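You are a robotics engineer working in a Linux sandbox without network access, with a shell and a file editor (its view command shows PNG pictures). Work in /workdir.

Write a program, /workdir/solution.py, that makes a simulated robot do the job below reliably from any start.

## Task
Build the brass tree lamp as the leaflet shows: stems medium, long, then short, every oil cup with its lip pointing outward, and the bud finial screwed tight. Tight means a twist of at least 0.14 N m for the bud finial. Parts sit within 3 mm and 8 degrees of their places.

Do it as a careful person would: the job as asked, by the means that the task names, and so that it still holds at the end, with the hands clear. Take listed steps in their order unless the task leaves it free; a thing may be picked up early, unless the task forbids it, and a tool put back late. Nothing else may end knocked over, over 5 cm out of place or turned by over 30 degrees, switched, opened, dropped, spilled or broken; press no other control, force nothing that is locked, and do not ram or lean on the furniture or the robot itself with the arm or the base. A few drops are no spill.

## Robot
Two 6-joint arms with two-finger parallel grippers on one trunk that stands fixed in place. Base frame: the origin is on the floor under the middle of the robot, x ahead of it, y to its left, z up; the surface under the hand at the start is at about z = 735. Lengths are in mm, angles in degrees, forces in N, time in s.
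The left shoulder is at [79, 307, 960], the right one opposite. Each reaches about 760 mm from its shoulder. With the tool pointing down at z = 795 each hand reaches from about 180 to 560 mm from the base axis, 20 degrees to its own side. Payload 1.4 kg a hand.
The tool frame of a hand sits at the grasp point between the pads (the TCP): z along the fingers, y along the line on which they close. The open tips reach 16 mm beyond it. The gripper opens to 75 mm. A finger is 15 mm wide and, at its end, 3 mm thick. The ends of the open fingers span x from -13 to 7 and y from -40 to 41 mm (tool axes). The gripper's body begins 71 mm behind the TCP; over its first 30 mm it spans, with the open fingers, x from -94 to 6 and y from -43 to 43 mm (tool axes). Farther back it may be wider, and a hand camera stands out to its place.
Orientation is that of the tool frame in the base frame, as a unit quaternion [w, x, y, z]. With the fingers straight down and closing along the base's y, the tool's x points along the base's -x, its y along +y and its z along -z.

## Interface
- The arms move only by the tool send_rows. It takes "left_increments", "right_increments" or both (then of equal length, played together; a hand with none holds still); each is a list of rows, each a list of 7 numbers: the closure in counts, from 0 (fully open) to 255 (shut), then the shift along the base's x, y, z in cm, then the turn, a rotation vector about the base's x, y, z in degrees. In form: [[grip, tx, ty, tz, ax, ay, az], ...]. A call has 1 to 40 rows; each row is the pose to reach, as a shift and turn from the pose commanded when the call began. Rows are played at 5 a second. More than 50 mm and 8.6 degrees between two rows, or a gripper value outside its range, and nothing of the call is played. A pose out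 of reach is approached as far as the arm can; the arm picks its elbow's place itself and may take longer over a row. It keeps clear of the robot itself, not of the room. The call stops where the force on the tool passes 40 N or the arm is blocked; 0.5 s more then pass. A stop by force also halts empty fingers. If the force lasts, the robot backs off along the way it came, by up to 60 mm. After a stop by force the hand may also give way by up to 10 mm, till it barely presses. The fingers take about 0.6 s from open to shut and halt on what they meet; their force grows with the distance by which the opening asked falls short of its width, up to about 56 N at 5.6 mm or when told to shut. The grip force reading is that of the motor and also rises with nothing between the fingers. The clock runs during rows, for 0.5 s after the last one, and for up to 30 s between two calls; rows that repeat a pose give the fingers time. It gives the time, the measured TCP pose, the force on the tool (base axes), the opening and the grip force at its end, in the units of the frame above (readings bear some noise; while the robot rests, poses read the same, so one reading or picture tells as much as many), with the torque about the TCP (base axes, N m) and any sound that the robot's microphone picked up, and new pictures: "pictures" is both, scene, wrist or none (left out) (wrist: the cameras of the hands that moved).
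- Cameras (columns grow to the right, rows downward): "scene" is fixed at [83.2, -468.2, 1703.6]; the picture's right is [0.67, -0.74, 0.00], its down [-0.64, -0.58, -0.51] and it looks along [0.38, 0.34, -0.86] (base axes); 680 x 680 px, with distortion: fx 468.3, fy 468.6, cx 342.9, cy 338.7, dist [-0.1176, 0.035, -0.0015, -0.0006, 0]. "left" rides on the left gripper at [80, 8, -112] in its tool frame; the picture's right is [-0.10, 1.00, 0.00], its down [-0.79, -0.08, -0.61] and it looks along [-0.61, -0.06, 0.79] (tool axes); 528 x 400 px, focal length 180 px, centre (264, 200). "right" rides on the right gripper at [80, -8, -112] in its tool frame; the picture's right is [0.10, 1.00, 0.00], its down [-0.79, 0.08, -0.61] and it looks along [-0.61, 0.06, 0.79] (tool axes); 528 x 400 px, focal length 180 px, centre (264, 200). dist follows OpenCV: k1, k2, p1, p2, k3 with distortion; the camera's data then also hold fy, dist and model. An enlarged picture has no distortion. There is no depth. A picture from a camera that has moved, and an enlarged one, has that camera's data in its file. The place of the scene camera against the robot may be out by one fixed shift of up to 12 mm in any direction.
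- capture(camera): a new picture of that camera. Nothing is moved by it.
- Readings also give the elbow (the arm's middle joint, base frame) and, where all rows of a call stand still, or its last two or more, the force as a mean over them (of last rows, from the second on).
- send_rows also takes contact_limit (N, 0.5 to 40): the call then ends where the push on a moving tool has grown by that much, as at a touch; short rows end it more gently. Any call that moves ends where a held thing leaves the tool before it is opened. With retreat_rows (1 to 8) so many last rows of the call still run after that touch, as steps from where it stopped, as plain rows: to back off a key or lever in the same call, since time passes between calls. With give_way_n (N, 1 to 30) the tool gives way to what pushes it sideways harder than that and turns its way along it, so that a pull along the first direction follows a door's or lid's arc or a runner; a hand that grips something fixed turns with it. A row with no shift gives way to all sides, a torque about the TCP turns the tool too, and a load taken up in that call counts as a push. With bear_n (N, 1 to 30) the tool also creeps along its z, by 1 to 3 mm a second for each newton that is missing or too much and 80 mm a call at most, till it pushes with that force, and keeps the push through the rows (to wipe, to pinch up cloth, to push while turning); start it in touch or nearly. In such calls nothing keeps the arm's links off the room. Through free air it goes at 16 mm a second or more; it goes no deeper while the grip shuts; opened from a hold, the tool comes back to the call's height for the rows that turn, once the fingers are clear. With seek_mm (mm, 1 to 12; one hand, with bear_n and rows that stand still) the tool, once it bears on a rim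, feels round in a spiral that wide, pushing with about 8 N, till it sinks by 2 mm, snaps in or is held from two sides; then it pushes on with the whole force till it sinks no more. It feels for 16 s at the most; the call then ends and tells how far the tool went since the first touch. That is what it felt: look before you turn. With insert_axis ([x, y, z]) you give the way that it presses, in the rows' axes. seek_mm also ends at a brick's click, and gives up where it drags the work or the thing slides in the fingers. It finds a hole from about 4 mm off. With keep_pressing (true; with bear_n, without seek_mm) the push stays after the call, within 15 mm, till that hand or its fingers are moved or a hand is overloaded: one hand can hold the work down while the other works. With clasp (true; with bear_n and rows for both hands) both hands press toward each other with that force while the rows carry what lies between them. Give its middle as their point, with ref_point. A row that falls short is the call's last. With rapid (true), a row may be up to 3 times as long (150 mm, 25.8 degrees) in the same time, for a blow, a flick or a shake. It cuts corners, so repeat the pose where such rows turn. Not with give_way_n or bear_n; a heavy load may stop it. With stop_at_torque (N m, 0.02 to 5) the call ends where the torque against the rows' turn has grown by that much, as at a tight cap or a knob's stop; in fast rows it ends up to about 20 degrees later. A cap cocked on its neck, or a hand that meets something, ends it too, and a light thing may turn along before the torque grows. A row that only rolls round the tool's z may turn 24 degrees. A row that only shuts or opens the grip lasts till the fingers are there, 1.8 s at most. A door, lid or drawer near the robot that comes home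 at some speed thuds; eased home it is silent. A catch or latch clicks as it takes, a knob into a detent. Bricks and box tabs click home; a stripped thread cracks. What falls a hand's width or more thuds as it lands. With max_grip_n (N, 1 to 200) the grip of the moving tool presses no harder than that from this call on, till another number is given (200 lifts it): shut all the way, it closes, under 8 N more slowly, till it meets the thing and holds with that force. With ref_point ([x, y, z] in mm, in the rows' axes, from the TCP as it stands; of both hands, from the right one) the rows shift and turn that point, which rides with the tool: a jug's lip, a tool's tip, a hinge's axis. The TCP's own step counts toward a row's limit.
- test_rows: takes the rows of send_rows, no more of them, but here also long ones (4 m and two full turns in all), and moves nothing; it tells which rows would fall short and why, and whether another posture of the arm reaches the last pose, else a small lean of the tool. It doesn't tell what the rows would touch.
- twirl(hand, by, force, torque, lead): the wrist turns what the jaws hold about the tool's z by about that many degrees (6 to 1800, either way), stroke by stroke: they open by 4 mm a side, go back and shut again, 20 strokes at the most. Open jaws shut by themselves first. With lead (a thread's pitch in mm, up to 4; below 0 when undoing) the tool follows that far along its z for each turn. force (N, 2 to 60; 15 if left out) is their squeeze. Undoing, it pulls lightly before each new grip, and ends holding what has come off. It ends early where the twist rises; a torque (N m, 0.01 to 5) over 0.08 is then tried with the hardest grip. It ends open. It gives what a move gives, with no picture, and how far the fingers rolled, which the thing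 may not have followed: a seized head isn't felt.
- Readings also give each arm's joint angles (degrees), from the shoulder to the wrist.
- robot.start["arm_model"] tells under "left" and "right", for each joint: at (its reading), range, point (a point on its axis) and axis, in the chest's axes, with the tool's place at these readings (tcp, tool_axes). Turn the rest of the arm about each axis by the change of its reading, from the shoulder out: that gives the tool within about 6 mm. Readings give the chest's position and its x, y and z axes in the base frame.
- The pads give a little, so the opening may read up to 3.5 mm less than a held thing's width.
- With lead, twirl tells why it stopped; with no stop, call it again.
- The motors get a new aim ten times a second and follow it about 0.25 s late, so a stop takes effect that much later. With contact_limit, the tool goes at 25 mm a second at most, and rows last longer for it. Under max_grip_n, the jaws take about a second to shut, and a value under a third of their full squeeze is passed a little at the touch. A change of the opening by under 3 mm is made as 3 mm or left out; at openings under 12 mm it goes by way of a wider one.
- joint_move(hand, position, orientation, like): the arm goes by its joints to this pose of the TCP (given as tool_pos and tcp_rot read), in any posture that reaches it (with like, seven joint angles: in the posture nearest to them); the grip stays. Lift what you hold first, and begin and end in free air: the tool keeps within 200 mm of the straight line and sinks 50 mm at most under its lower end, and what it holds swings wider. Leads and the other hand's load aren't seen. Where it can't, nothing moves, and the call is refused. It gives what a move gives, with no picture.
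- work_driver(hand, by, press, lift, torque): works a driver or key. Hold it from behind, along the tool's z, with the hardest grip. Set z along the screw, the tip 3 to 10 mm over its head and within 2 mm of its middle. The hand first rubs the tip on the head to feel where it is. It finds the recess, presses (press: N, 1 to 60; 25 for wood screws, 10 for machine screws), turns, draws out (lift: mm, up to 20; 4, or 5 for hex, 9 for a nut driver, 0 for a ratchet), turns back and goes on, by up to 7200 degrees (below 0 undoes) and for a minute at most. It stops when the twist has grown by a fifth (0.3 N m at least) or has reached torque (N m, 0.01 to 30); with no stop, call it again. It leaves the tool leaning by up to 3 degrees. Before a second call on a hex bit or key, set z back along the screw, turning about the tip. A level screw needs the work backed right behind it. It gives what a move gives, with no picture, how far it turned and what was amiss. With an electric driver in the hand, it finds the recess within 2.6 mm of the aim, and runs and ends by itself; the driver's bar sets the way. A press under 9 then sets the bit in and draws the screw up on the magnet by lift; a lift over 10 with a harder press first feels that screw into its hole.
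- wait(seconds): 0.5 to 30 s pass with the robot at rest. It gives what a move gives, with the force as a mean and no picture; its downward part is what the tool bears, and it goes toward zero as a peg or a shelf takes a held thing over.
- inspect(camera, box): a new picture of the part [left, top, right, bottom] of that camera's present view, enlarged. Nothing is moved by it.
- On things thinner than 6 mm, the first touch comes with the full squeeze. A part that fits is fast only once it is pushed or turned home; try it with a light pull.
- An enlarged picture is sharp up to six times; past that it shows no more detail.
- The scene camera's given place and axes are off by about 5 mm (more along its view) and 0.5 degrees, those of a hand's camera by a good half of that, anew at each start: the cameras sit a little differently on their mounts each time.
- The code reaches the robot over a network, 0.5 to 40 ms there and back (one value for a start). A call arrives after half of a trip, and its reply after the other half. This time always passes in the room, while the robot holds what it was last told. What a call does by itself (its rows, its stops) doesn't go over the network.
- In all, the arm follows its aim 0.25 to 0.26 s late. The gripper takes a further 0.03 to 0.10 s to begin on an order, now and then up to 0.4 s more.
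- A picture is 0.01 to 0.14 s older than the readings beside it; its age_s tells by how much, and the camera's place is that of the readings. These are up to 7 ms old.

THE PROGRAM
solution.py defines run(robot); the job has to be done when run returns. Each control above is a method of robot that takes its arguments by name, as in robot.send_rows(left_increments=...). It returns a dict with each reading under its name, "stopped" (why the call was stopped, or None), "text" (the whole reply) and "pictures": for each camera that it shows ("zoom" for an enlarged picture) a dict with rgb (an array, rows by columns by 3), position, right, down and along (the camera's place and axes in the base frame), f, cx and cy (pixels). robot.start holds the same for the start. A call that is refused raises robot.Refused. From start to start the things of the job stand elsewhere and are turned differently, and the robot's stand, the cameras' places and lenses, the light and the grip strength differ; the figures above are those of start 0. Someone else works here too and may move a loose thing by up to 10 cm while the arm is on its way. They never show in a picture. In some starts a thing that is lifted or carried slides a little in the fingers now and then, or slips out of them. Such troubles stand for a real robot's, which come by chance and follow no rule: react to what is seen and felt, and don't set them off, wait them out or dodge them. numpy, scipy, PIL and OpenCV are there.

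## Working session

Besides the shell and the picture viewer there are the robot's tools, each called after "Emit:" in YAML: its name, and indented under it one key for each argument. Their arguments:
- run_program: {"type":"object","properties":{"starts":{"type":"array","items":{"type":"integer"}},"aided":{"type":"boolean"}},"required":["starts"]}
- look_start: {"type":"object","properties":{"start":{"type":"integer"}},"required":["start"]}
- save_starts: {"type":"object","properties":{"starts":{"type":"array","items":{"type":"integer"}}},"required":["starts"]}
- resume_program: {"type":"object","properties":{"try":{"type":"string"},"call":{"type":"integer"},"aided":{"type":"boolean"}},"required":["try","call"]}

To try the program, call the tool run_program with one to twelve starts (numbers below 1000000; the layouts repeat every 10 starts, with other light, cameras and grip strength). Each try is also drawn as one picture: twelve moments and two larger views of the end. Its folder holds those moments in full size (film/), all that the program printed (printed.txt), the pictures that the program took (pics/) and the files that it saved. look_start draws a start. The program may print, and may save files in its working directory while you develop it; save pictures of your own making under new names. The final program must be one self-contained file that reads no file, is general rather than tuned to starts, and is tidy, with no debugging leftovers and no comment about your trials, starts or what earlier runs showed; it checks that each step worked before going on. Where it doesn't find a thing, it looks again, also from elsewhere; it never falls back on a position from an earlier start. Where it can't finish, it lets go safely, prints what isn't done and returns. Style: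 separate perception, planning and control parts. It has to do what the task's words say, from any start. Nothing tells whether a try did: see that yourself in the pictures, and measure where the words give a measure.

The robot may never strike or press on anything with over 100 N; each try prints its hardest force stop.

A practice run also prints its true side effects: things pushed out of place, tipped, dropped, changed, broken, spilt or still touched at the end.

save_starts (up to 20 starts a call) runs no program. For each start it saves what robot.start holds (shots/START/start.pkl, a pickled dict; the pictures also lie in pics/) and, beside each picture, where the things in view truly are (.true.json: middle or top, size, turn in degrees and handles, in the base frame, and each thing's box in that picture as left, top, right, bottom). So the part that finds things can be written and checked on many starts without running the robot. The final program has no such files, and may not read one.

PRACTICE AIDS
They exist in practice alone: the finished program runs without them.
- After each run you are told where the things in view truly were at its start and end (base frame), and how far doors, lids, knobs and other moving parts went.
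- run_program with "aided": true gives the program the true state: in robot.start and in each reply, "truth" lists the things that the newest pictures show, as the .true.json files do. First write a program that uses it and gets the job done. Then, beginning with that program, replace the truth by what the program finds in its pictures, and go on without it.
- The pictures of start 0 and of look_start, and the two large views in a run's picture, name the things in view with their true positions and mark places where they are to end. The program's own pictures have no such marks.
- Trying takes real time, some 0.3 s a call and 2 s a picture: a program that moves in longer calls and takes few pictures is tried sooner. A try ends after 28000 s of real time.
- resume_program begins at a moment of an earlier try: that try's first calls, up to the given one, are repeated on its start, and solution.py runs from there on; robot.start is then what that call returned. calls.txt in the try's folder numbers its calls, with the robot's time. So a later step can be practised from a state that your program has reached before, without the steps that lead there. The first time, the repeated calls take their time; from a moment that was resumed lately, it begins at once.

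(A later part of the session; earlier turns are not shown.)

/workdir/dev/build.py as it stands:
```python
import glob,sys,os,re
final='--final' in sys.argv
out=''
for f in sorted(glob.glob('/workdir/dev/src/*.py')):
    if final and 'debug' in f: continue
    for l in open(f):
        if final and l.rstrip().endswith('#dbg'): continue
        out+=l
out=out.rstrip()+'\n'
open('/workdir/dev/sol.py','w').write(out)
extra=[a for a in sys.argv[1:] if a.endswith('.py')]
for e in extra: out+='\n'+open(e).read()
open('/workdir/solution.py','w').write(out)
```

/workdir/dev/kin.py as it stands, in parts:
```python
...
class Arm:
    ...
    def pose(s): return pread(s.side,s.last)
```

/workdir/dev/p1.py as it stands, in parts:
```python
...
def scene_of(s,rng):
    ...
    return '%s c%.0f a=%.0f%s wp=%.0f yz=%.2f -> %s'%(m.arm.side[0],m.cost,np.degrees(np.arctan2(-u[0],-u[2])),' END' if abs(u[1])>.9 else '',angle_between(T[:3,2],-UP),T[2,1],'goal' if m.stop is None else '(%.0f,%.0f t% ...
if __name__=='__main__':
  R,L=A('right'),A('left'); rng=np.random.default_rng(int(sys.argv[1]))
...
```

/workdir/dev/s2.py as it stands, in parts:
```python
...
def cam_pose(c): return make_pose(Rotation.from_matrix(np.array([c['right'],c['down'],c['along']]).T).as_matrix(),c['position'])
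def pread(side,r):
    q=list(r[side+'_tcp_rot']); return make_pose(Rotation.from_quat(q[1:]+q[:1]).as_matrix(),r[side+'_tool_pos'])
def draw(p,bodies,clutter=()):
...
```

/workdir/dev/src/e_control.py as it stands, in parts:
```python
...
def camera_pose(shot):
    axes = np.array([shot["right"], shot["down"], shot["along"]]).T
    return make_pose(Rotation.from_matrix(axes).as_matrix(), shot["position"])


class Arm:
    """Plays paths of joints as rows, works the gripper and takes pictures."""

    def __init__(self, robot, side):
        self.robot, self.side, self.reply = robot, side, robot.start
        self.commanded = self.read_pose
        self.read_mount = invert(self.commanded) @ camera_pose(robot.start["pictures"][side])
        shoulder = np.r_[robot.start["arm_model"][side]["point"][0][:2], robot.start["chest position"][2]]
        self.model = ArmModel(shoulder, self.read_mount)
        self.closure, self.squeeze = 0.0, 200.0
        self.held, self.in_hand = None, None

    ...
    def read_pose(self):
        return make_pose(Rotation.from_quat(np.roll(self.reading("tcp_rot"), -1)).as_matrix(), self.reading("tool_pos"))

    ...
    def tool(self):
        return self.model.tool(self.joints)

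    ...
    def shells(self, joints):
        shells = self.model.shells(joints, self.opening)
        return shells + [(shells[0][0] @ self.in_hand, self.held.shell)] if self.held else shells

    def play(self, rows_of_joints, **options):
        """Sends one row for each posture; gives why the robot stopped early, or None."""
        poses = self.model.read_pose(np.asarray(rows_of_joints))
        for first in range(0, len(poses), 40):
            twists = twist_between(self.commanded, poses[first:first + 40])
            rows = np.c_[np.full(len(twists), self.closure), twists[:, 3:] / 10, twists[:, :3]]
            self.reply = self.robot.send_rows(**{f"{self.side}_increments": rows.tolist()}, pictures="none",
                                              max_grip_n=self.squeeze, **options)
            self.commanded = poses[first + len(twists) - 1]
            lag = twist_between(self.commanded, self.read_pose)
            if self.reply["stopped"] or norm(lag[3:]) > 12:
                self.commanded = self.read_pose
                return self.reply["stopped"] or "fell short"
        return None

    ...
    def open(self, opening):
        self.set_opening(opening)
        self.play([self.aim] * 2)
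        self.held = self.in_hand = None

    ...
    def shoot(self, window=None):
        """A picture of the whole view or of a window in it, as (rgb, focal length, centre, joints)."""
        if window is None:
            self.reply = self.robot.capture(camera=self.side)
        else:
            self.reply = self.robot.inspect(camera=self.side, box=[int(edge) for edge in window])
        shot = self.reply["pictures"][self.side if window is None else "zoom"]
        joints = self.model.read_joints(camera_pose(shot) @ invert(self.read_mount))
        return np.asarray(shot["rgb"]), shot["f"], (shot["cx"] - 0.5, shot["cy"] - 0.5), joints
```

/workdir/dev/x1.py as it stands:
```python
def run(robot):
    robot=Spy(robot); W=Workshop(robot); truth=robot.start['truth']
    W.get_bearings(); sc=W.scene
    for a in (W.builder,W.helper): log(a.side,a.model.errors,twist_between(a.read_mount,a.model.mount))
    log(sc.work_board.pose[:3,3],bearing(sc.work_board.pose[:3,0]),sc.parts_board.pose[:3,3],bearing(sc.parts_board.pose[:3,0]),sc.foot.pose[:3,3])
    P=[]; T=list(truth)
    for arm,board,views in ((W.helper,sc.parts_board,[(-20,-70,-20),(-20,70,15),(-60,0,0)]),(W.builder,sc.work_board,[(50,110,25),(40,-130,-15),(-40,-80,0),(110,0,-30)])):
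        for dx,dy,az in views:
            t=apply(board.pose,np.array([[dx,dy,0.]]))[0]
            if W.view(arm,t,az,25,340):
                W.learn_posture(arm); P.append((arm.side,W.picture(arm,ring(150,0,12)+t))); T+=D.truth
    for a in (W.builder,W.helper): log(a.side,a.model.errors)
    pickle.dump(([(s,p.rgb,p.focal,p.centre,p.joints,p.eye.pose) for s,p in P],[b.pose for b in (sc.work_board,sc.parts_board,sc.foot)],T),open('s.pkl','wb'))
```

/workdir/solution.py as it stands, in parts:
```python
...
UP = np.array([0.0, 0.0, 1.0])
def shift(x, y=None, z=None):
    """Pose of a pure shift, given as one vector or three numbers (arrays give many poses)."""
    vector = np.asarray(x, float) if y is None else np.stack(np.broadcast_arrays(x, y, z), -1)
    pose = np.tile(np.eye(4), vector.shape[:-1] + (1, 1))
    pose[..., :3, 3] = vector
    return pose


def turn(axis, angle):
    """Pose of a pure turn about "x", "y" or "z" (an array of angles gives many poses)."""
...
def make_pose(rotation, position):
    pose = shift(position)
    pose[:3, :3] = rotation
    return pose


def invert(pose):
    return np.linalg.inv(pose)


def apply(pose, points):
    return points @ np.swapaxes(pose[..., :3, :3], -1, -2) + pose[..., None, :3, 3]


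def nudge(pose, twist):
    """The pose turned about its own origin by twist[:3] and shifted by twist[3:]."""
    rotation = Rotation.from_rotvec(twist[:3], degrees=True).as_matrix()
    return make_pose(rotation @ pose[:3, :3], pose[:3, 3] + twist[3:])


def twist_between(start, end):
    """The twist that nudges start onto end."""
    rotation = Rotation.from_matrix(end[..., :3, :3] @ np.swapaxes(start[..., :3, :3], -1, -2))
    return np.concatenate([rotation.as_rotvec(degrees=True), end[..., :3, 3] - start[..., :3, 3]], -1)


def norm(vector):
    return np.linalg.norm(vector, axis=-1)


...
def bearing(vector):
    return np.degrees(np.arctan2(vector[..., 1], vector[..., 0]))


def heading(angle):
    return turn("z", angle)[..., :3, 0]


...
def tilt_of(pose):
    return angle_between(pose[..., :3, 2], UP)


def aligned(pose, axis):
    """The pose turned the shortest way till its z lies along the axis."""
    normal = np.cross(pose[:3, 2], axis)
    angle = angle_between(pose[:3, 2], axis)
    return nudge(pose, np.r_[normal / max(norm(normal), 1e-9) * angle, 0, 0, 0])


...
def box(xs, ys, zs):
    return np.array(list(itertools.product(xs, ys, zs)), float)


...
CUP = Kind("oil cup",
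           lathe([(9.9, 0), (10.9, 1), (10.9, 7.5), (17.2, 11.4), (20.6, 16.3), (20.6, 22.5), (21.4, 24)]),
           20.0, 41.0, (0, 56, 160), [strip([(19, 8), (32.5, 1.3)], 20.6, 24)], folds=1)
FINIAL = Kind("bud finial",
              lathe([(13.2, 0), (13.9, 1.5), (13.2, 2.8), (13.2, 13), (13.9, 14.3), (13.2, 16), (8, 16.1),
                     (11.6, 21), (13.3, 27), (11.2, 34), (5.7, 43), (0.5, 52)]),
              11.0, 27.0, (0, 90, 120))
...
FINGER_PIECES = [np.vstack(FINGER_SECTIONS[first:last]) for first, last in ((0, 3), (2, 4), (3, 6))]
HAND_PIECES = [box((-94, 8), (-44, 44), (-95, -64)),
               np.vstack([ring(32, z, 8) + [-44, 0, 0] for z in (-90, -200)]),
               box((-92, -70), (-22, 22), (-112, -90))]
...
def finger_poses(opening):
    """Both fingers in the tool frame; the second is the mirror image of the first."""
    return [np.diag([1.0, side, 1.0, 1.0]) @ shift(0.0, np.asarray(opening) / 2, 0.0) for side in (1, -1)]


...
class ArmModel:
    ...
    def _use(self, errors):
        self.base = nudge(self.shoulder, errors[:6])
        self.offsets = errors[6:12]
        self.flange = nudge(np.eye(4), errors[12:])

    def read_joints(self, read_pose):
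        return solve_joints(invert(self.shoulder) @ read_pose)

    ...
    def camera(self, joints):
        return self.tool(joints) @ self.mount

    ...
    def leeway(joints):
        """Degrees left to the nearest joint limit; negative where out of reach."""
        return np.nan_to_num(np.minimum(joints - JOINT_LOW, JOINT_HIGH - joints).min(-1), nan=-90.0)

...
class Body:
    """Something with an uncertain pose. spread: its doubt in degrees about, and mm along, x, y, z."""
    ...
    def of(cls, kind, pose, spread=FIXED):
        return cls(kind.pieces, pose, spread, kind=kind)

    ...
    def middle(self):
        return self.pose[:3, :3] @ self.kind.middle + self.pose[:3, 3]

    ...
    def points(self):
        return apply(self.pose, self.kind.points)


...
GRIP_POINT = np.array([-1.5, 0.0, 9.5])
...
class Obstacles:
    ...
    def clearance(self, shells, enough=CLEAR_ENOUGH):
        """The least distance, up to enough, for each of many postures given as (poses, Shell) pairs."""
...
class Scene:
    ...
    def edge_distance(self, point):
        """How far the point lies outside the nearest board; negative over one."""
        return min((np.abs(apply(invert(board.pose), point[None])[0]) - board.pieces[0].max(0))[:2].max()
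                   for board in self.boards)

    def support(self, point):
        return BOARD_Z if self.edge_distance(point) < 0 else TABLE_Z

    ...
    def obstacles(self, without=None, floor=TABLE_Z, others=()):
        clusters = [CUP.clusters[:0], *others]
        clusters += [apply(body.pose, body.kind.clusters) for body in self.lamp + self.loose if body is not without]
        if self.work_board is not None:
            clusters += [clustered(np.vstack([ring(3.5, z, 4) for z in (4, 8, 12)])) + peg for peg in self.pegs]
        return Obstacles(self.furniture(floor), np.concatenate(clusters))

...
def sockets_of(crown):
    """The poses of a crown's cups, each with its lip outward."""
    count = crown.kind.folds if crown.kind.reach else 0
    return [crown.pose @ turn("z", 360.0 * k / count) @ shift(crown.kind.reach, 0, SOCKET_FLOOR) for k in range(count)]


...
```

Emit:
run_program:
  starts: [0,4,7,8]
  aided: true

```text
start 0: the program crashed; ended at 4 s after 2 calls; force stops 0; side effects: none; picture: runs/007_start0/film.png
truly, at the start (base frame, mm): medium lamp stem middle [669.0, -376.0, 757.0], turned -153.0 degrees; four-armed crown middle [520.0, 140.0, 759.0], turned -90.0 degrees; brass oil cup middle [391.0, 344.0, 760.0], turned 2.0 degrees; brass oil cup middle [487.0, 366.0, 760.0], turned 100.0 degrees; brass oil cup middle [561.0, 360.0, 760.0], turned 110.0 degrees; brass oil cup middle [390.0, 212.0, 760.0], turned 175.0 degrees; long lamp stem middle [637.0, -515.0, 750.0], turned 88.0 degrees; three-armed crown middle [428.0, -476.0, 759.0], turned -12.0 degrees; brass oil cup middle [360.0, 303.0, 751.0], turned 46.0 degrees; brass oil cup middle [486.0, 275.0, 760.0], turned -110.0 degrees; brass oil cup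 middle [563.0, 272.0, 760.0], turned -30.0 degrees; short lamp stem middle [551.0, -473.0, 761.0], turned -163.0 degrees; bud finial middle [672.0, -294.0, 748.0], turned -57.0 degrees; green school t-shirt middle [423.0, 561.0, 769.0], its own corners (two of the hem, then the upper outer ends) [[436.0, 528.0, 745.0], [440.0, 554.0, 740.0], [508.0, 619.0, 740.0], [321.0, 534.0, 740.0]], the middle of its top edge [405.0, 605.0, 741.0], 22% lying open; washing basket middle [420.0, 555.0, 780.0], turned 0.0 degrees; lamp foot middle [478.0, -260.0, 863.0], turned -90.0 degrees
truly, at the end (base frame, mm): medium lamp stem middle [669.0, -376.0, 757.0], turned -153.0 degrees; four-armed crown middle [520.0, 140.0, 759.0], turned -90.0 degrees; brass oil cup middle [391.0, 344.0, 760.0], turned 2.0 degrees; brass oil cup middle [487.0, 366.0, 760.0], turned 100.0 degrees; brass oil cup middle [561.0, 360.0, 760.0], turned 110.0 degrees; brass oil cup middle [390.0, 212.0, 760.0], turned 175.0 degrees; long lamp stem middle [637.0, -515.0, 750.0], turned 88.0 degrees; three-armed crown middle [428.0, -476.0, 759.0], turned -12.0 degrees; brass oil cup middle [360.0, 303.0, 751.0], turned 46.0 degrees; brass oil cup middle [486.0, 275.0, 760.0], turned -110.0 degrees; brass oil cup middle [563.0, 272.0, 760.0], turned -30.0 degrees; short lamp stem middle [551.0, -473.0, 761.0], turned -163.0 degrees; bud finial middle [672.0, -294.0, 748.0], turned -57.0 degrees; green school t-shirt middle [423.0, 561.0, 769.0], its own corners (two of the hem, then the upper outer ends) [[436.0, 528.0, 745.0], [440.0, 554.0, 740.0], [508.0, 619.0, 740.0], [321.0, 534.0, 740.0]], the middle of its top edge [405.0, 605.0, 741.0], 22% lying open; washing basket middle [420.0, 555.0,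 780.0], turned 0.0 degrees; lamp foot middle [478.0, -260.0, 863.0], turned -90.0 degrees
Traceback (most recent call last):
  File "solution.py", line 1385, in run
    W.get_bearings(); sc=W.scene
    ~~~~~~~~~~~~~~^^
  File "solution.py", line 1335, in get_bearings
    scene.work_board = self.measure_board(builder, WORK_BOARD, builder.model.shoulder[1, 3], (2, 2, 0.5, 5, 5, 12))
                       ~~~~~~~~~~~~~~~~~~^^^^^^^^^^^^^^^^^^^^^^^^^^^^^^^^^^^^^^^^^^^^^^^^^^^^^^^^^^^^^^^^^^^^^^^^^^
  File "solution.py", line 1295, in measure_board
    picture = self.picture(arm, spread=eye_spread)
  File "solution.py", line 1258, in picture
    screens = [item for item in hand_shells(arm.model.tool(joints), arm.opening) if item[1] is not CAMERA]
                                                                    ^^^^^^^^^^^
  File "solution.py", line 1122, in opening
    return float(self.reading("gripper_width"))
                 ~~~~~~~~~~~~^^^^^^^^^^^^^^^^^
  File "solution.py", line 1102, in reading
    return np.asarray(self.reply[f"{self.side}_{name}"], float)
                      ~~~~~~~~~~^^^^^^^^^^^^^^^^^^^^^^^
KeyError: 'right_gripper_width'

start 4: the program crashed; ended at 5 s after 2 calls; force stops 0; side effects: none; picture: runs/007_start4/film.png
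truly, at the start (base frame, mm): medium lamp stem middle [637.0, -380.0, 757.0], turned -36.0 degrees; four-armed crown middle [452.0, 62.0, 759.0], turned 97.0 degrees; brass oil cup middle [352.0, 372.0, 747.0], turned -95.0 degrees; brass oil cup middle [487.0, 366.0, 760.0], turned 100.0 degrees; brass oil cup middle [561.0, 360.0, 760.0], turned 110.0 degrees; brass oil cup middle [380.0, 196.0, 760.0], turned 120.0 degrees; long lamp stem middle [560.0, -467.0, 777.0], turned 139.0 degrees; three-armed crown middle [407.0, -448.0, 759.0], turned -179.0 degrees; brass oil cup middle [343.0, 275.0, 747.0], turned 168.0 degrees; brass oil cup middle [486.0, 275.0, 760.0], turned -110.0 degrees; brass oil cup middle [563.0, 272.0, 760.0], turned -30.0 degrees; short lamp stem middle [547.0, -548.0, 751.0], turned 167.0 degrees; bud finial middle [625.0, -298.0, 748.0], turned 122.0 degrees; green school t-shirt middle [423.0, 561.0, 769.0], its own corners (two of the hem, then the upper outer ends) [[436.0, 528.0, 745.0], [440.0, 554.0, 740.0], [508.0, 619.0, 740.0], [321.0, 534.0, 740.0]], the middle of its top edge [405.0, 605.0, 741.0], 22% lying open; washing basket middle [420.0, 555.0, 780.0], turned 0.0 degrees; lamp foot middle [478.0, -260.0, 863.0], turned -90.0 degrees
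truly, at the end (base frame, mm): medium lamp stem middle [637.0, -380.0, 757.0], turned -36.0 degrees; four-armed crown middle [452.0, 62.0, 759.0], turned 97.0 degrees; brass oil cup middle [352.0, 372.0, 747.0], turned -95.0 degrees; brass oil cup middle [487.0, 366.0, 760.0], turned 100.0 degrees; brass oil cup middle [561.0, 360.0, 760.0], turned 110.0 degrees; brass oil cup middle [380.0, 196.0, 760.0], turned 120.0 degrees; long lamp stem middle [560.0, -467.0, 777.0], turned 139.0 degrees; three-armed crown middle [407.0, -448.0, 759.0], turned -179.0 degrees; brass oil cup middle [343.0, 275.0, 747.0], turned 168.0 degrees; brass oil cup middle [486.0, 275.0, 760.0], turned -110.0 degrees; brass oil cup middle [563.0, 272.0, 760.0], turned -30.0 degrees; short lamp stem middle [547.0, -548.0, 751.0], turned 167.0 degrees; bud finial middle [625.0, -298.0, 748.0], turned 122.0 degrees; green school t-shirt middle [423.0, 561.0, 769.0], its own corners (two of the hem, then the upper outer ends) [[436.0, 528.0, 745.0], [440.0, 554.0, 740.0], [508.0, 619.0, 740.0], [321.0, 534.0, 740.0]], the middle of its top edge [405.0, 605.0, 741.0], 22% lying open; washing basket middle [420.0, 555.0, 780.0], turned 0.0 degrees; lamp foot middle [478.0, -260.0, 863.0], turned -90.0 degrees
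Traceback (most recent call last):
  File "solution.py", line 1385, in run
    W.get_bearings(); sc=W.scene
    ~~~~~~~~~~~~~~^^
  File "solution.py", line 1335, in get_bearings
    scene.work_board = self.measure_board(builder, WORK_BOARD, builder.model.shoulder[1, 3], (2, 2, 0.5, 5, 5, 12))
                       ~~~~~~~~~~~~~~~~~~^^^^^^^^^^^^^^^^^^^^^^^^^^^^^^^^^^^^^^^^^^^^^^^^^^^^^^^^^^^^^^^^^^^^^^^^^^
  File "solution.py", line 1295, in measure_board
    picture = self.picture(arm, spread=eye_spread)
  File "solution.py", line 1258, in picture
    screens = [item for item in hand_shells(arm.model.tool(joints), arm.opening) if item[1] is not CAMERA]
                                                                    ^^^^^^^^^^^
  File "solution.py", line 1122, in opening
    return float(self.reading("gripper_width"))
                 ~~~~~~~~~~~~^^^^^^^^^^^^^^^^^
  File "solution.py", line 1102, in reading
    return np.asarray(self.reply[f"{self.side}_{name}"], float)
                      ~~~~~~~~~~^^^^^^^^^^^^^^^^^^^^^^^
KeyError: 'right_gripper_width'

start 7: the program crashed; ended at 2 s after 2 calls; force stops 0; side effects: none; picture: runs/007_start7/film.png
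truly, at the start (base frame, mm): medium lamp stem middle [642.0, -250.0, 753.0], turned -125.0 degrees; four-armed crown middle [520.0, 140.0, 759.0], turned -90.0 degrees; brass oil cup middle [416.0, 360.0, 760.0], turned 60.0 degrees; brass oil cup middle [487.0, 366.0, 760.0], turned 100.0 degrees; brass oil cup middle [561.0, 360.0, 760.0], turned 110.0 degrees; brass oil cup middle [398.0, 84.0, 760.0], turned -155.0 degrees; long lamp stem middle [573.0, -425.0, 777.0], turned -90.0 degrees; three-armed crown middle [442.0, -451.0, 759.0], turned -23.0 degrees; brass oil cup middle [349.0, 273.0, 747.0], turned -128.0 degrees; brass oil cup middle [486.0, 275.0, 760.0], turned -110.0 degrees; brass oil cup middle [563.0, 259.0, 760.0], turned -180.0 degrees; short lamp stem middle [342.0, -344.0, 751.0], turned 97.0 degrees; bud finial middle [616.0, -358.0, 752.0], turned 2.0 degrees; lamp foot middle [478.0, -260.0, 863.0], turned -90.0 degrees; green school t-shirt middle [423.0, 561.0, 769.0], its own corners (two of the hem, then the upper outer ends) [[436.0, 528.0, 745.0], [440.0, 554.0, 740.0], [508.0, 619.0, 740.0], [321.0, 534.0, 740.0]], the middle of its top edge [405.0, 605.0, 741.0], 22% lying open; washing basket middle [420.0, 555.0, 780.0], turned 0.0 degrees
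truly, at the end (base frame, mm): medium lamp stem middle [642.0, -250.0, 753.0], turned -125.0 degrees; four-armed crown middle [520.0, 140.0, 759.0], turned -90.0 degrees; brass oil cup middle [416.0, 360.0, 760.0], turned 60.0 degrees; brass oil cup middle [487.0, 366.0, 760.0], turned 100.0 degrees; brass oil cup middle [561.0, 360.0, 760.0], turned 110.0 degrees; brass oil cup middle [398.0, 84.0, 760.0], turned -155.0 degrees; long lamp stem middle [573.0, -425.0, 777.0], turned -90.0 degrees; three-armed crown middle [442.0, -451.0, 759.0], turned -23.0 degrees; brass oil cup middle [349.0, 273.0, 747.0], turned -128.0 degrees; brass oil cup middle [486.0, 275.0, 760.0], turned -110.0 degrees; brass oil cup middle [563.0, 259.0, 760.0], turned -180.0 degrees; short lamp stem middle [342.0, -344.0, 751.0], turned 97.0 degrees; bud finial middle [616.0, -358.0, 752.0], turned 2.0 degrees; green school t-shirt middle [423.0, 561.0, 769.0], its own corners (two of the hem, then the upper outer ends) [[436.0, 528.0, 745.0], [440.0, 554.0, 740.0], [508.0, 619.0, 740.0], [321.0, 534.0, 740.0]], the middle of its top edge [405.0, 605.0, 741.0], 22% lying open; washing basket middle [420.0, 555.0, 780.0], turned 0.0 degrees; lamp foot middle [478.0, -260.0, 863.0], turned -90.0 degrees
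Traceback (most recent call last):
  File "solution.py", line 1385, in run
    W.get_bearings(); sc=W.scene
    ~~~~~~~~~~~~~~^^
  File "solution.py", line 1335, in get_bearings
    scene.work_board = self.measure_board(builder, WORK_BOARD, builder.model.shoulder[1, 3], (2, 2, 0.5, 5, 5, 12))
                       ~~~~~~~~~~~~~~~~~~^^^^^^^^^^^^^^^^^^^^^^^^^^^^^^^^^^^^^^^^^^^^^^^^^^^^^^^^^^^^^^^^^^^^^^^^^^
  File "solution.py", line 1295, in measure_board
    picture = self.picture(arm, spread=eye_spread)
  File "solution.py", line 1258, in picture
    screens = [item for item in hand_shells(arm.model.tool(joints), arm.opening) if item[1] is not CAMERA]
                                                                    ^^^^^^^^^^^
  File "solution.py", line 1122, in opening
    return float(self.reading("gripper_width"))
                 ~~~~~~~~~~~~^^^^^^^^^^^^^^^^^
  File "solution.py", line 1102, in reading
    return np.asarray(self.reply[f"{self.side}_{name}"], float)
                      ~~~~~~~~~~^^^^^^^^^^^^^^^^^^^^^^^
KeyError: 'right_gripper_width'

start 8: the program crashed; ended at 5 s after 2 calls; force stops 0; side effects: none; picture: runs/007_start8/film.png
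truly, at the start (base frame, mm): medium lamp stem middle [646.0, -233.0, 753.0], turned 91.0 degrees; four-armed crown middle [516.0, 241.0, 759.0], turned -87.0 degrees; brass oil cup middle [401.0, 456.0, 760.0], turned 63.0 degrees; brass oil cup middle [472.0, 465.0, 760.0], turned 103.0 degrees; brass oil cup middle [546.0, 463.0, 760.0], turned 113.0 degrees; brass oil cup middle [380.0, 192.0, 760.0], turned 157.0 degrees; long lamp stem middle [482.0, -424.0, 777.0], turned 86.0 degrees; three-armed crown middle [451.0, -323.0, 759.0], turned -180.0 degrees; brass oil cup middle [380.0, 330.0, 760.0], turned 51.0 degrees; brass oil cup middle [475.0, 374.0, 760.0], turned -107.0 degrees; brass oil cup middle [552.0, 375.0, 760.0], turned -27.0 degrees; short lamp stem middle [573.0, -390.0, 761.0], turned -90.0 degrees; bud finial middle [654.0, -175.0, 748.0], turned -111.0 degrees; lamp foot middle [478.0, -160.0, 863.0], turned -90.0 degrees; lamp work board middle [488.0, -230.0, 747.0], turned -90.0 degrees; green school t-shirt middle [423.0, 661.0, 769.0], its own corners (two of the hem, then the upper outer ends) [[436.0, 628.0, 745.0], [440.0, 654.0, 740.0], [508.0, 719.0, 740.0], [321.0, 634.0, 740.0]], the middle of its top edge [405.0, 705.0, 741.0], 22% lying open
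truly, at the end (base frame, mm): medium lamp stem middle [646.0, -233.0, 753.0], turned 91.0 degrees; four-armed crown middle [516.0, 241.0, 759.0], turned -87.0 degrees; brass oil cup middle [401.0, 456.0, 760.0], turned 63.0 degrees; brass oil cup middle [472.0, 465.0, 760.0], turned 103.0 degrees; brass oil cup middle [546.0, 463.0, 760.0], turned 113.0 degrees; brass oil cup middle [380.0, 192.0, 760.0], turned 157.0 degrees; long lamp stem middle [482.0, -424.0, 777.0], turned 86.0 degrees; three-armed crown middle [451.0, -323.0, 759.0], turned -180.0 degrees; brass oil cup middle [380.0, 330.0, 760.0], turned 51.0 degrees; brass oil cup middle [475.0, 374.0, 760.0], turned -107.0 degrees; brass oil cup middle [552.0, 375.0, 760.0], turned -27.0 degrees; short lamp stem middle [573.0, -390.0, 761.0], turned -90.0 degrees; bud finial middle [654.0, -175.0, 748.0], turned -111.0 degrees; lamp foot middle [478.0, -160.0, 863.0], turned -90.0 degrees; lamp work board middle [488.0, -230.0, 747.0], turned -90.0 degrees; green school t-shirt middle [423.0, 661.0, 769.0], its own corners (two of the hem, then the upper outer ends) [[436.0, 628.0, 745.0], [440.0, 654.0, 740.0], [508.0, 719.0, 740.0], [321.0, 634.0, 740.0]], the middle of its top edge [405.0, 705.0, 741.0], 22% lying open
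Traceback (most recent call last):
  File "solution.py", line 1385, in run
    W.get_bearings(); sc=W.scene
    ~~~~~~~~~~~~~~^^
  File "solution.py", line 1335, in get_bearings
    scene.work_board = self.measure_board(builder, WORK_BOARD, builder.model.shoulder[1, 3], (2, 2, 0.5, 5, 5, 12))
                       ~~~~~~~~~~~~~~~~~~^^^^^^^^^^^^^^^^^^^^^^^^^^^^^^^^^^^^^^^^^^^^^^^^^^^^^^^^^^^^^^^^^^^^^^^^^^
  File "solution.py", line 1295, in measure_board
    picture = self.picture(arm, spread=eye_spread)
  File "solution.py", line 1258, in picture
    screens = [item for item in hand_shells(arm.model.tool(joints), arm.opening) if item[1] is not CAMERA]
                                                                    ^^^^^^^^^^^
  File "solution.py", line 1122, in opening
    return float(self.reading("gripper_width"))
                 ~~~~~~~~~~~~^^^^^^^^^^^^^^^^^
  File "solution.py", line 1102, in reading
    return np.asarray(self.reply[f"{self.side}_{name}"], float)
                      ~~~~~~~~~~^^^^^^^^^^^^^^^^^^^^^^^
KeyError: 'right_gripper_width'
```

```bash
cd /workdir; python3 - <<'E'
s=open('dev/src/e_control.py').read()
old=s[s.index("        if window is None:\n            self.reply"):s.index("        joints = self.model.read_joints(camera_pose(shot)")]
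s=s.replace(old,'''        if window is None:
            shot = self.robot.capture(camera=self.side)["pictures"][self.side]
        else:
            shot = self.robot.inspect(camera=self.side, box=[int(edge) for edge in window])["pictures"]["zoom"]
''')
open('dev/src/e_control.py','w').write(s)
E
cat > dev/mock.py <<'E'
"""Local stand-in for the robot: kinematics with errors + flat renderer. usage: mock.py layout [seed] [move] [slip]"""
import sys,os,runpy,pickle,json,time,traceback
os.environ['OMP_NUM_THREADS']='1'
sys.path.insert(0,'/workdir/dev')
import io,contextlib
with contextlib.redirect_stdout(io.StringIO()):
    from p1 import *
class Refused(Exception): pass
class Mock:
    Refused=Refused
    def __init__(s,layout,seed,flags):
        s.rng=rng=np.random.default_rng(seed); s.flags=flags; st=pickle.load(open(f'/workdir/shots/{layout}/start.pkl','rb')); s.sc=scene_of(layout,rng); s.t=0; s.A={}
        while sum(b.kind is CUP for b in s.sc.loose)<7:
            p=s.sc.parts_board.pose[:3,3]+[rng.uniform(-80,80),rng.uniform(0,140),0]
            if min(norm(b.middle[:2]-p[:2])-b.kind.radius for b in s.sc.loose)>40: s.sc.loose.append(Body.of(CUP,shift(p)@turn('z',rng.uniform(0,360))))
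        s.parts=s.sc.loose
        for side in('left','right'):
            a=A(side); a.cmd=pread(side,st); a.mount=invert(a.cmd)@cam_pose(st['pictures'][side]); a.model.mount=nudge(a.mount,rng.normal(size=6)*[.2,.2,.2,2.3,1.5,1.8])
            a.model._use(rng.normal(size=18)*([.4]*3+[7]*3+[1.7]*6+[0]*6)); a.q=a.model.read_joints(a.cmd); a.open=75.; a.held=None; s.A[side]=a
        s.start={**s.read(),'arm_model':st['arm_model'],'chest position':st['chest position'],'pictures':{k:s.shot(k) for k in s.A},'truth':[]}
    def read(s,stopped=None):
        r={'time':s.t,'stopped':stopped,'text':''}
        for k,a in s.A.items():
            P=a.model.read_pose(a.q); r[k+'_tool_pos']=list(P[:3,3]+s.rng.normal(size=3)*.1); r[k+'_tcp_rot']=list(np.roll(Rotation.from_matrix(P[:3,:3]).as_quat(),1))
            r[k+'_gripper_width']=a.open; r[k+'_contact_force']=list(s.rng.normal(size=3)); r[k+'_moment']=list(s.rng.normal(size=3)*.03); r[k+'_finger_force']=0.
        return r
    def shot(s,side,b=(0,0,528,400)):
        a=s.A[side]; k=528/(b[2]-b[0]); f=179.8*k; c=(np.array([264,200])-b[:2])*k; C=a.model.camera(a.q); im=np.empty((800,1056,3),np.uint8); im[:]=(120,150,190); L=[]
        def add(P,col,bias=0):
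            l=apply(invert(C),P)
            if l[:,2].max()<12: return
            if l[:,2].min()<12:
                i,j=np.nonzero((l[:,2]>12)[:,None]&(l[:,2]<=12)[None]); t=((12-l[i,2])/(l[j,2]-l[i,2]))[:,None]; l=np.vstack([l[l[:,2]>12],l[i]*(1-t)+l[j]*t])
            L.append((norm(l.mean(0))+bias,cv2.convexHull((((c+f*l[:,:2]/l[:,2:])*2-.5)*16).round().astype(np.int32)),col))
        for bd in s.sc.boards: add(apply(bd.pose,bd.pieces[0]),(70,110,75),1e4)
        for bd in [s.sc.foot]+s.parts:
            for p in bd.pieces: add(apply(bd.pose,p),(200,160,50))
        for o in s.A.values():
            T=o.model.tool(o.q)
            for F in finger_poses(o.open):
                for p in FINGER_PIECES: add(apply(T@F,p),(45,45,45),-100*(o is a))
            for p in HAND_PIECES: add(apply(T,p),(45,45,45))
        for _,h,col in sorted(L,key=lambda x:-x[0]): cv2.fillConvexPoly(im,h,col,shift=4)
        R=a.model.read_pose(a.q)@a.mount
        return dict(rgb=cv2.GaussianBlur(cv2.resize(im,(528,400),interpolation=cv2.INTER_AREA),(0,0),.6),f=f,cx=c[0],cy=c[1],position=list(R[:3,3]),right=list(R[:3,0]),down=list(R[:3,1]),along=list(R[:3,2]))
    def capture(s,camera): return {'text':'','pictures':{camera:s.shot(camera)}}
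    def inspect(s,camera,box):
        assert 0<=box[0]<box[2]<=528 and 0<=box[1]<box[3]<=400,box
        return {'text':'','pictures':{'zoom':s.shot(camera,np.array(box))}}
    def wait(s,seconds): s.t+=seconds; return s.read()
    def settle(s,b):
        P=b.pose
        if b.kind.reversible and P[2,2]<-.7: P=P@shift(b.kind.middle)@turn('y',180)@shift(-b.kind.middle)
        foot=s.sc.foot.pose[:3,3]; up=aligned(P,UP)
        if norm(P[:2,3]-foot[:2])<4 and tilt_of(P)<10:
            z=786+sum(o.kind.height for o in s.parts if o is not b and norm(o.pose[:2,3]-foot[:2])<1)
            if b.kind is FINIAL: z=max(z,min(P[2,3],978))
            print('   MOCK on rod',b.kind.name,'off',P[:3,3]-[*foot[:2],z],'tilt %.1f yaw %.0f'%(tilt_of(P),bearing(P[:3,0]))); b.pose=make_pose(up[:3,:3],[*foot[:2],z]); return
        for o in s.parts:
            for S in sockets_of(o):
                if b.kind is CUP and norm(S[:2,3]-P[:2,3])<4: print('   MOCK in socket',twist_between(S,P)); b.pose=make_pose(up[:3,:3],S[:3,3]); return
        if tilt_of(P)<20: P=up
        dz=s.sc.support(b.middle)-apply(P,b.kind.corners)[:,2].min(); b.pose=shift(0,0,dz)@P; print('   MOCK set down',b.kind.name,b.middle,'fall %.1f'%-dz)
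    def send_rows(s,pictures=None,**kw):
        (key,rows),=[(k,v) for k,v in kw.items() if k.endswith('increments')]; a=s.A[key.split('_')[0]]; assert 1<=len(rows)<=40; c0=prev=a.cmd; stopped=None
        for r in rows:
            assert 0<=r[0]<=255; P=nudge(c0,np.r_[r[4:],np.array(r[1:4])*10]); t=twist_between(prev,P); assert norm(t[:3])<=8.6 and norm(t[3:])<=50,t; prev=P
            q=a.model.read_joints(P); assert a.model.leeway(q)>-1.5,q; a.q=q; T=a.model.tool(q); want=75*(1-r[0]/255); s.t+=.2
            if a.held:
                a.held.pose=T@a.inh
                if want>a.open: b=a.held; a.held=None; s.settle(b)
                elif 'slip' in s.flags and s.rng.random()<.02: a.inh=nudge(a.inh,s.rng.normal(size=6)*[0,4,0,2,0,2]); print('   MOCK slide')
                elif 'drop' in s.flags and s.rng.random()<.004: b=a.held; a.held=None; print('   MOCK DROP'); s.settle(b); stopped='the held thing left the tool'; a.open=0; break
            if not a.held:
                for b in s.parts if want<a.open else []:
                    l=apply(invert(T)@b.pose,b.kind.corners if b.kind is not CUP and not b.kind.reach else np.vstack(b.pieces[:2] if b.kind.reach else b.pieces[:-1])); m=(l[:,2]<16)&(l[:,0]<7)&(l[:,2]>-20)&(l[:,0]>-20)
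                    g=apply(invert(T)@b.pose,np.array([[0,0,b.kind.grip_height],b.kind.middle]))
                    if norm((g-GRIP_POINT)*[1,.6,1]).min()<7 and want<np.ptp(l[m,1]):
                        print('   MOCK grip',b.kind.name,g[0]-GRIP_POINT); a.held=b; a.inh=shift(0,-(l[m,1].max()+l[m,1].min())/2,0)@invert(T)@b.pose; want=np.ptp(l[m,1])-.5; break
                a.open=want
            sc=copy.copy(s.sc); sc.loose=[b for b in s.parts if b is not a.held and norm(apply(invert(T),b.middle[None])[0]-GRIP_POINT)>18]
            c=sc.obstacles().clearance(a.model.shells(q[None],a.open))[0]
            if c<0.3: print('   MOCK COLLISION %.1f'%c,a.side,T[:3,3])
            if 'move' in s.flags:
                for b in s.parts:
                    if 130<norm(b.middle-T[:3,3])<170 and b.middle[2]<780 and not hasattr(b,'mv'):
                        b.mv=1
                        for _ in range(20*(s.rng.random()<.3)):
                            p=b.middle+heading(s.rng.uniform(0,360))*s.rng.uniform(40,100)
                            if 330<p[0]<600 and abs(s.sc.edge_distance(p))>20 and p[1]<s.sc.parts_board.pose[1,3]+150 and min(norm(o.points[:,:2]-p[:2]).min() for o in s.parts+[s.sc.foot] if o is not b)>b.kind.radius+10: b.pose=shift(p-b.middle)@b.pose; print('   MOCK MOVED'); s.settle(b); break
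        a.cmd=prev; s.t+=.5; a.q=a.q+s.rng.normal(size=6)*.06
        if a.held: a.held.pose=a.model.tool(a.q)@a.inh
        return s.read(stopped)
if __name__=='__main__':
    os.chdir('/workdir'); m=Mock(int(sys.argv[1]),int(sys.argv[2]) if len(sys.argv)>2 else 0,sys.argv[3:]); d='/tmp/mock'+sys.argv[1]; os.system(f'rm -rf {d}; mkdir -p {d}'); os.chdir(d)
    runpy.run_path('/workdir/solution.py')['run'](m); print('mock time',m.t,'cpu',time.process_time())
E
python3 dev/build.py dev/x1.py; python3 dev/mock.py 0 2>&1 | tail -50
```

```text
[2 3s c2] fit measure_board [0.91] [-0.4   6.23  0.06  2.69  1.08 -6.42]
[4 4s c2] fit find_mount [0.91] [ 0.   -0.03 -0.08 -0.24 -0.22  0.75]
[5 4s c2] fit learn_posture [0.91] [-0.09  6.28  1.18 45.43 10.21 -6.32]
[7 7s c3] fit learn_posture [0.91] [-0.26  0.24  1.13 -2.69 -1.15  2.1 ]
[9 11s c3] fit learn_posture [0.89] [-0.37  0.01  1.05 -2.13 -1.47 -0.87]
[11 13s c4] fit learn_posture [0.89] [-0.09  0.25  1.15 -0.92 -6.54  1.57]
[13 15s c4] fit learn_posture [0.9] [-0.02  0.18  1.25  3.12 -7.88  1.09]
[15 19s c4] fit learn_posture [0.96] [-0.18 -0.14  1.15  0.93  0.73 -0.76]
[17 22s c5] fit find_foot [0.96]
[18 22s c5] fit find_foot [0.98]
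[21 27s c5] fit measure_board [0.86] [ 0.01 -0.01  0.    0.   -0.    0.  ]
[24 34s c5] fit find_mount [0.88] [-0.13 -0.03  0.17  0.92  0.34 -3.4 ]
[25 34s c6] fit learn_posture [0.93 0.87 0.93] [ 0.99  2.02 -1.16 21.23 -1.2  -2.54]
[27 36s c6] fit learn_posture [0.81 0.85 0.  ] [ 0.03  0.14  1.17 -0.11 -6.35 -2.17]
[29 39s c6] fit learn_posture [0.85 0.85 0.93] [ 0.3  -0.63  1.25 -7.41 -7.77 -1.38]
[31 41s c7] fit learn_posture [0.9  0.85 0.93] [ 0.07  0.11  1.2  -2.01 -5.01  1.6 ]
[33 42s c7] fit learn_posture [0.94 0.84 0.8 ] [-0.15  0.13  1.14  0.79 -1.98  1.19]
[35 45s c8] fit learn_posture [0.   0.87 0.  ] [-0.14  0.16  1.07  4.14 -4.23  0.53]
[35 45s c8] right [ 0.03  0.17 -0.27  2.71  6.53  5.57 -0.27  2.52  1.54  2.14  0.45 -0.55 -0.08  0.07 -0.01 -0.29 -0.01  0.03] [ 0.   -0.03 -0.08 -0.18  0.34  0.75]
[35 45s c8] left [ -0.16   0.22  -0.06 -16.4   -8.63  -4.61  -0.06  -0.7    0.9    1.7   -0.16   2.23   0.     0.01   0.06   0.15  -0.14   0.14] [-0.13 -0.03  0.17  2.41 -1.2  -2.37]
[35 45s c8] [ 491.01 -315.27  747.  ] 1.7794188147950227 [472.96 243.22 747.  ] 1.8705958024777538 [ 478.91 -245.72  747.  ]
[37 48s c8] fit learn_posture [0.94 0.86 0.92] [ 0.02  0.    0.   -0.26 -0.02  0.04]
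[40 49s c8] fit learn_posture [0.9  0.85 0.  ] [-0.14  0.04 -0.04 -0.31  0.94 -0.2 ]
[43 50s c8] fit learn_posture [0.95 0.85 0.94] [ 0.03  0.05 -0.    0.32 -0.42  0.2 ]
[46 55s c9] fit learn_posture [0.97 0.71 0.92] [ 0.02  0.08  0.07 -0.07 -0.58  0.65]
[49 61s c9] fit learn_posture [0.91 0.   0.97] [-0.03  0.   -0.03 -0.63  0.22 -0.05]
[52 62s c9] fit learn_posture [0.91 0.79 0.95] [ 0.03  0.08  0.05 -0.36  0.02  0.22]
[55 66s c9] fit learn_posture [0.9  0.   0.95] [ 0.01  0.01  0.   -0.5  -0.22 -0.24]
[56 66s c9] right [ 0.08  0.25 -0.3   2.69  6.77  6.51 -0.3   2.47  1.59  2.11  0.46 -0.64 -0.09  0.06 -0.01 -0.11 -0.08  0.24]
[56 66s c9] left [ -0.2    0.19  -0.02 -16.77  -9.12  -4.59  -0.02  -0.63   0.83   1.72  -0.17   2.31   0.01   0.03   0.06   0.12  -0.09   0.27]
mock time 65.80000000000032 cpu 9.280002127
```

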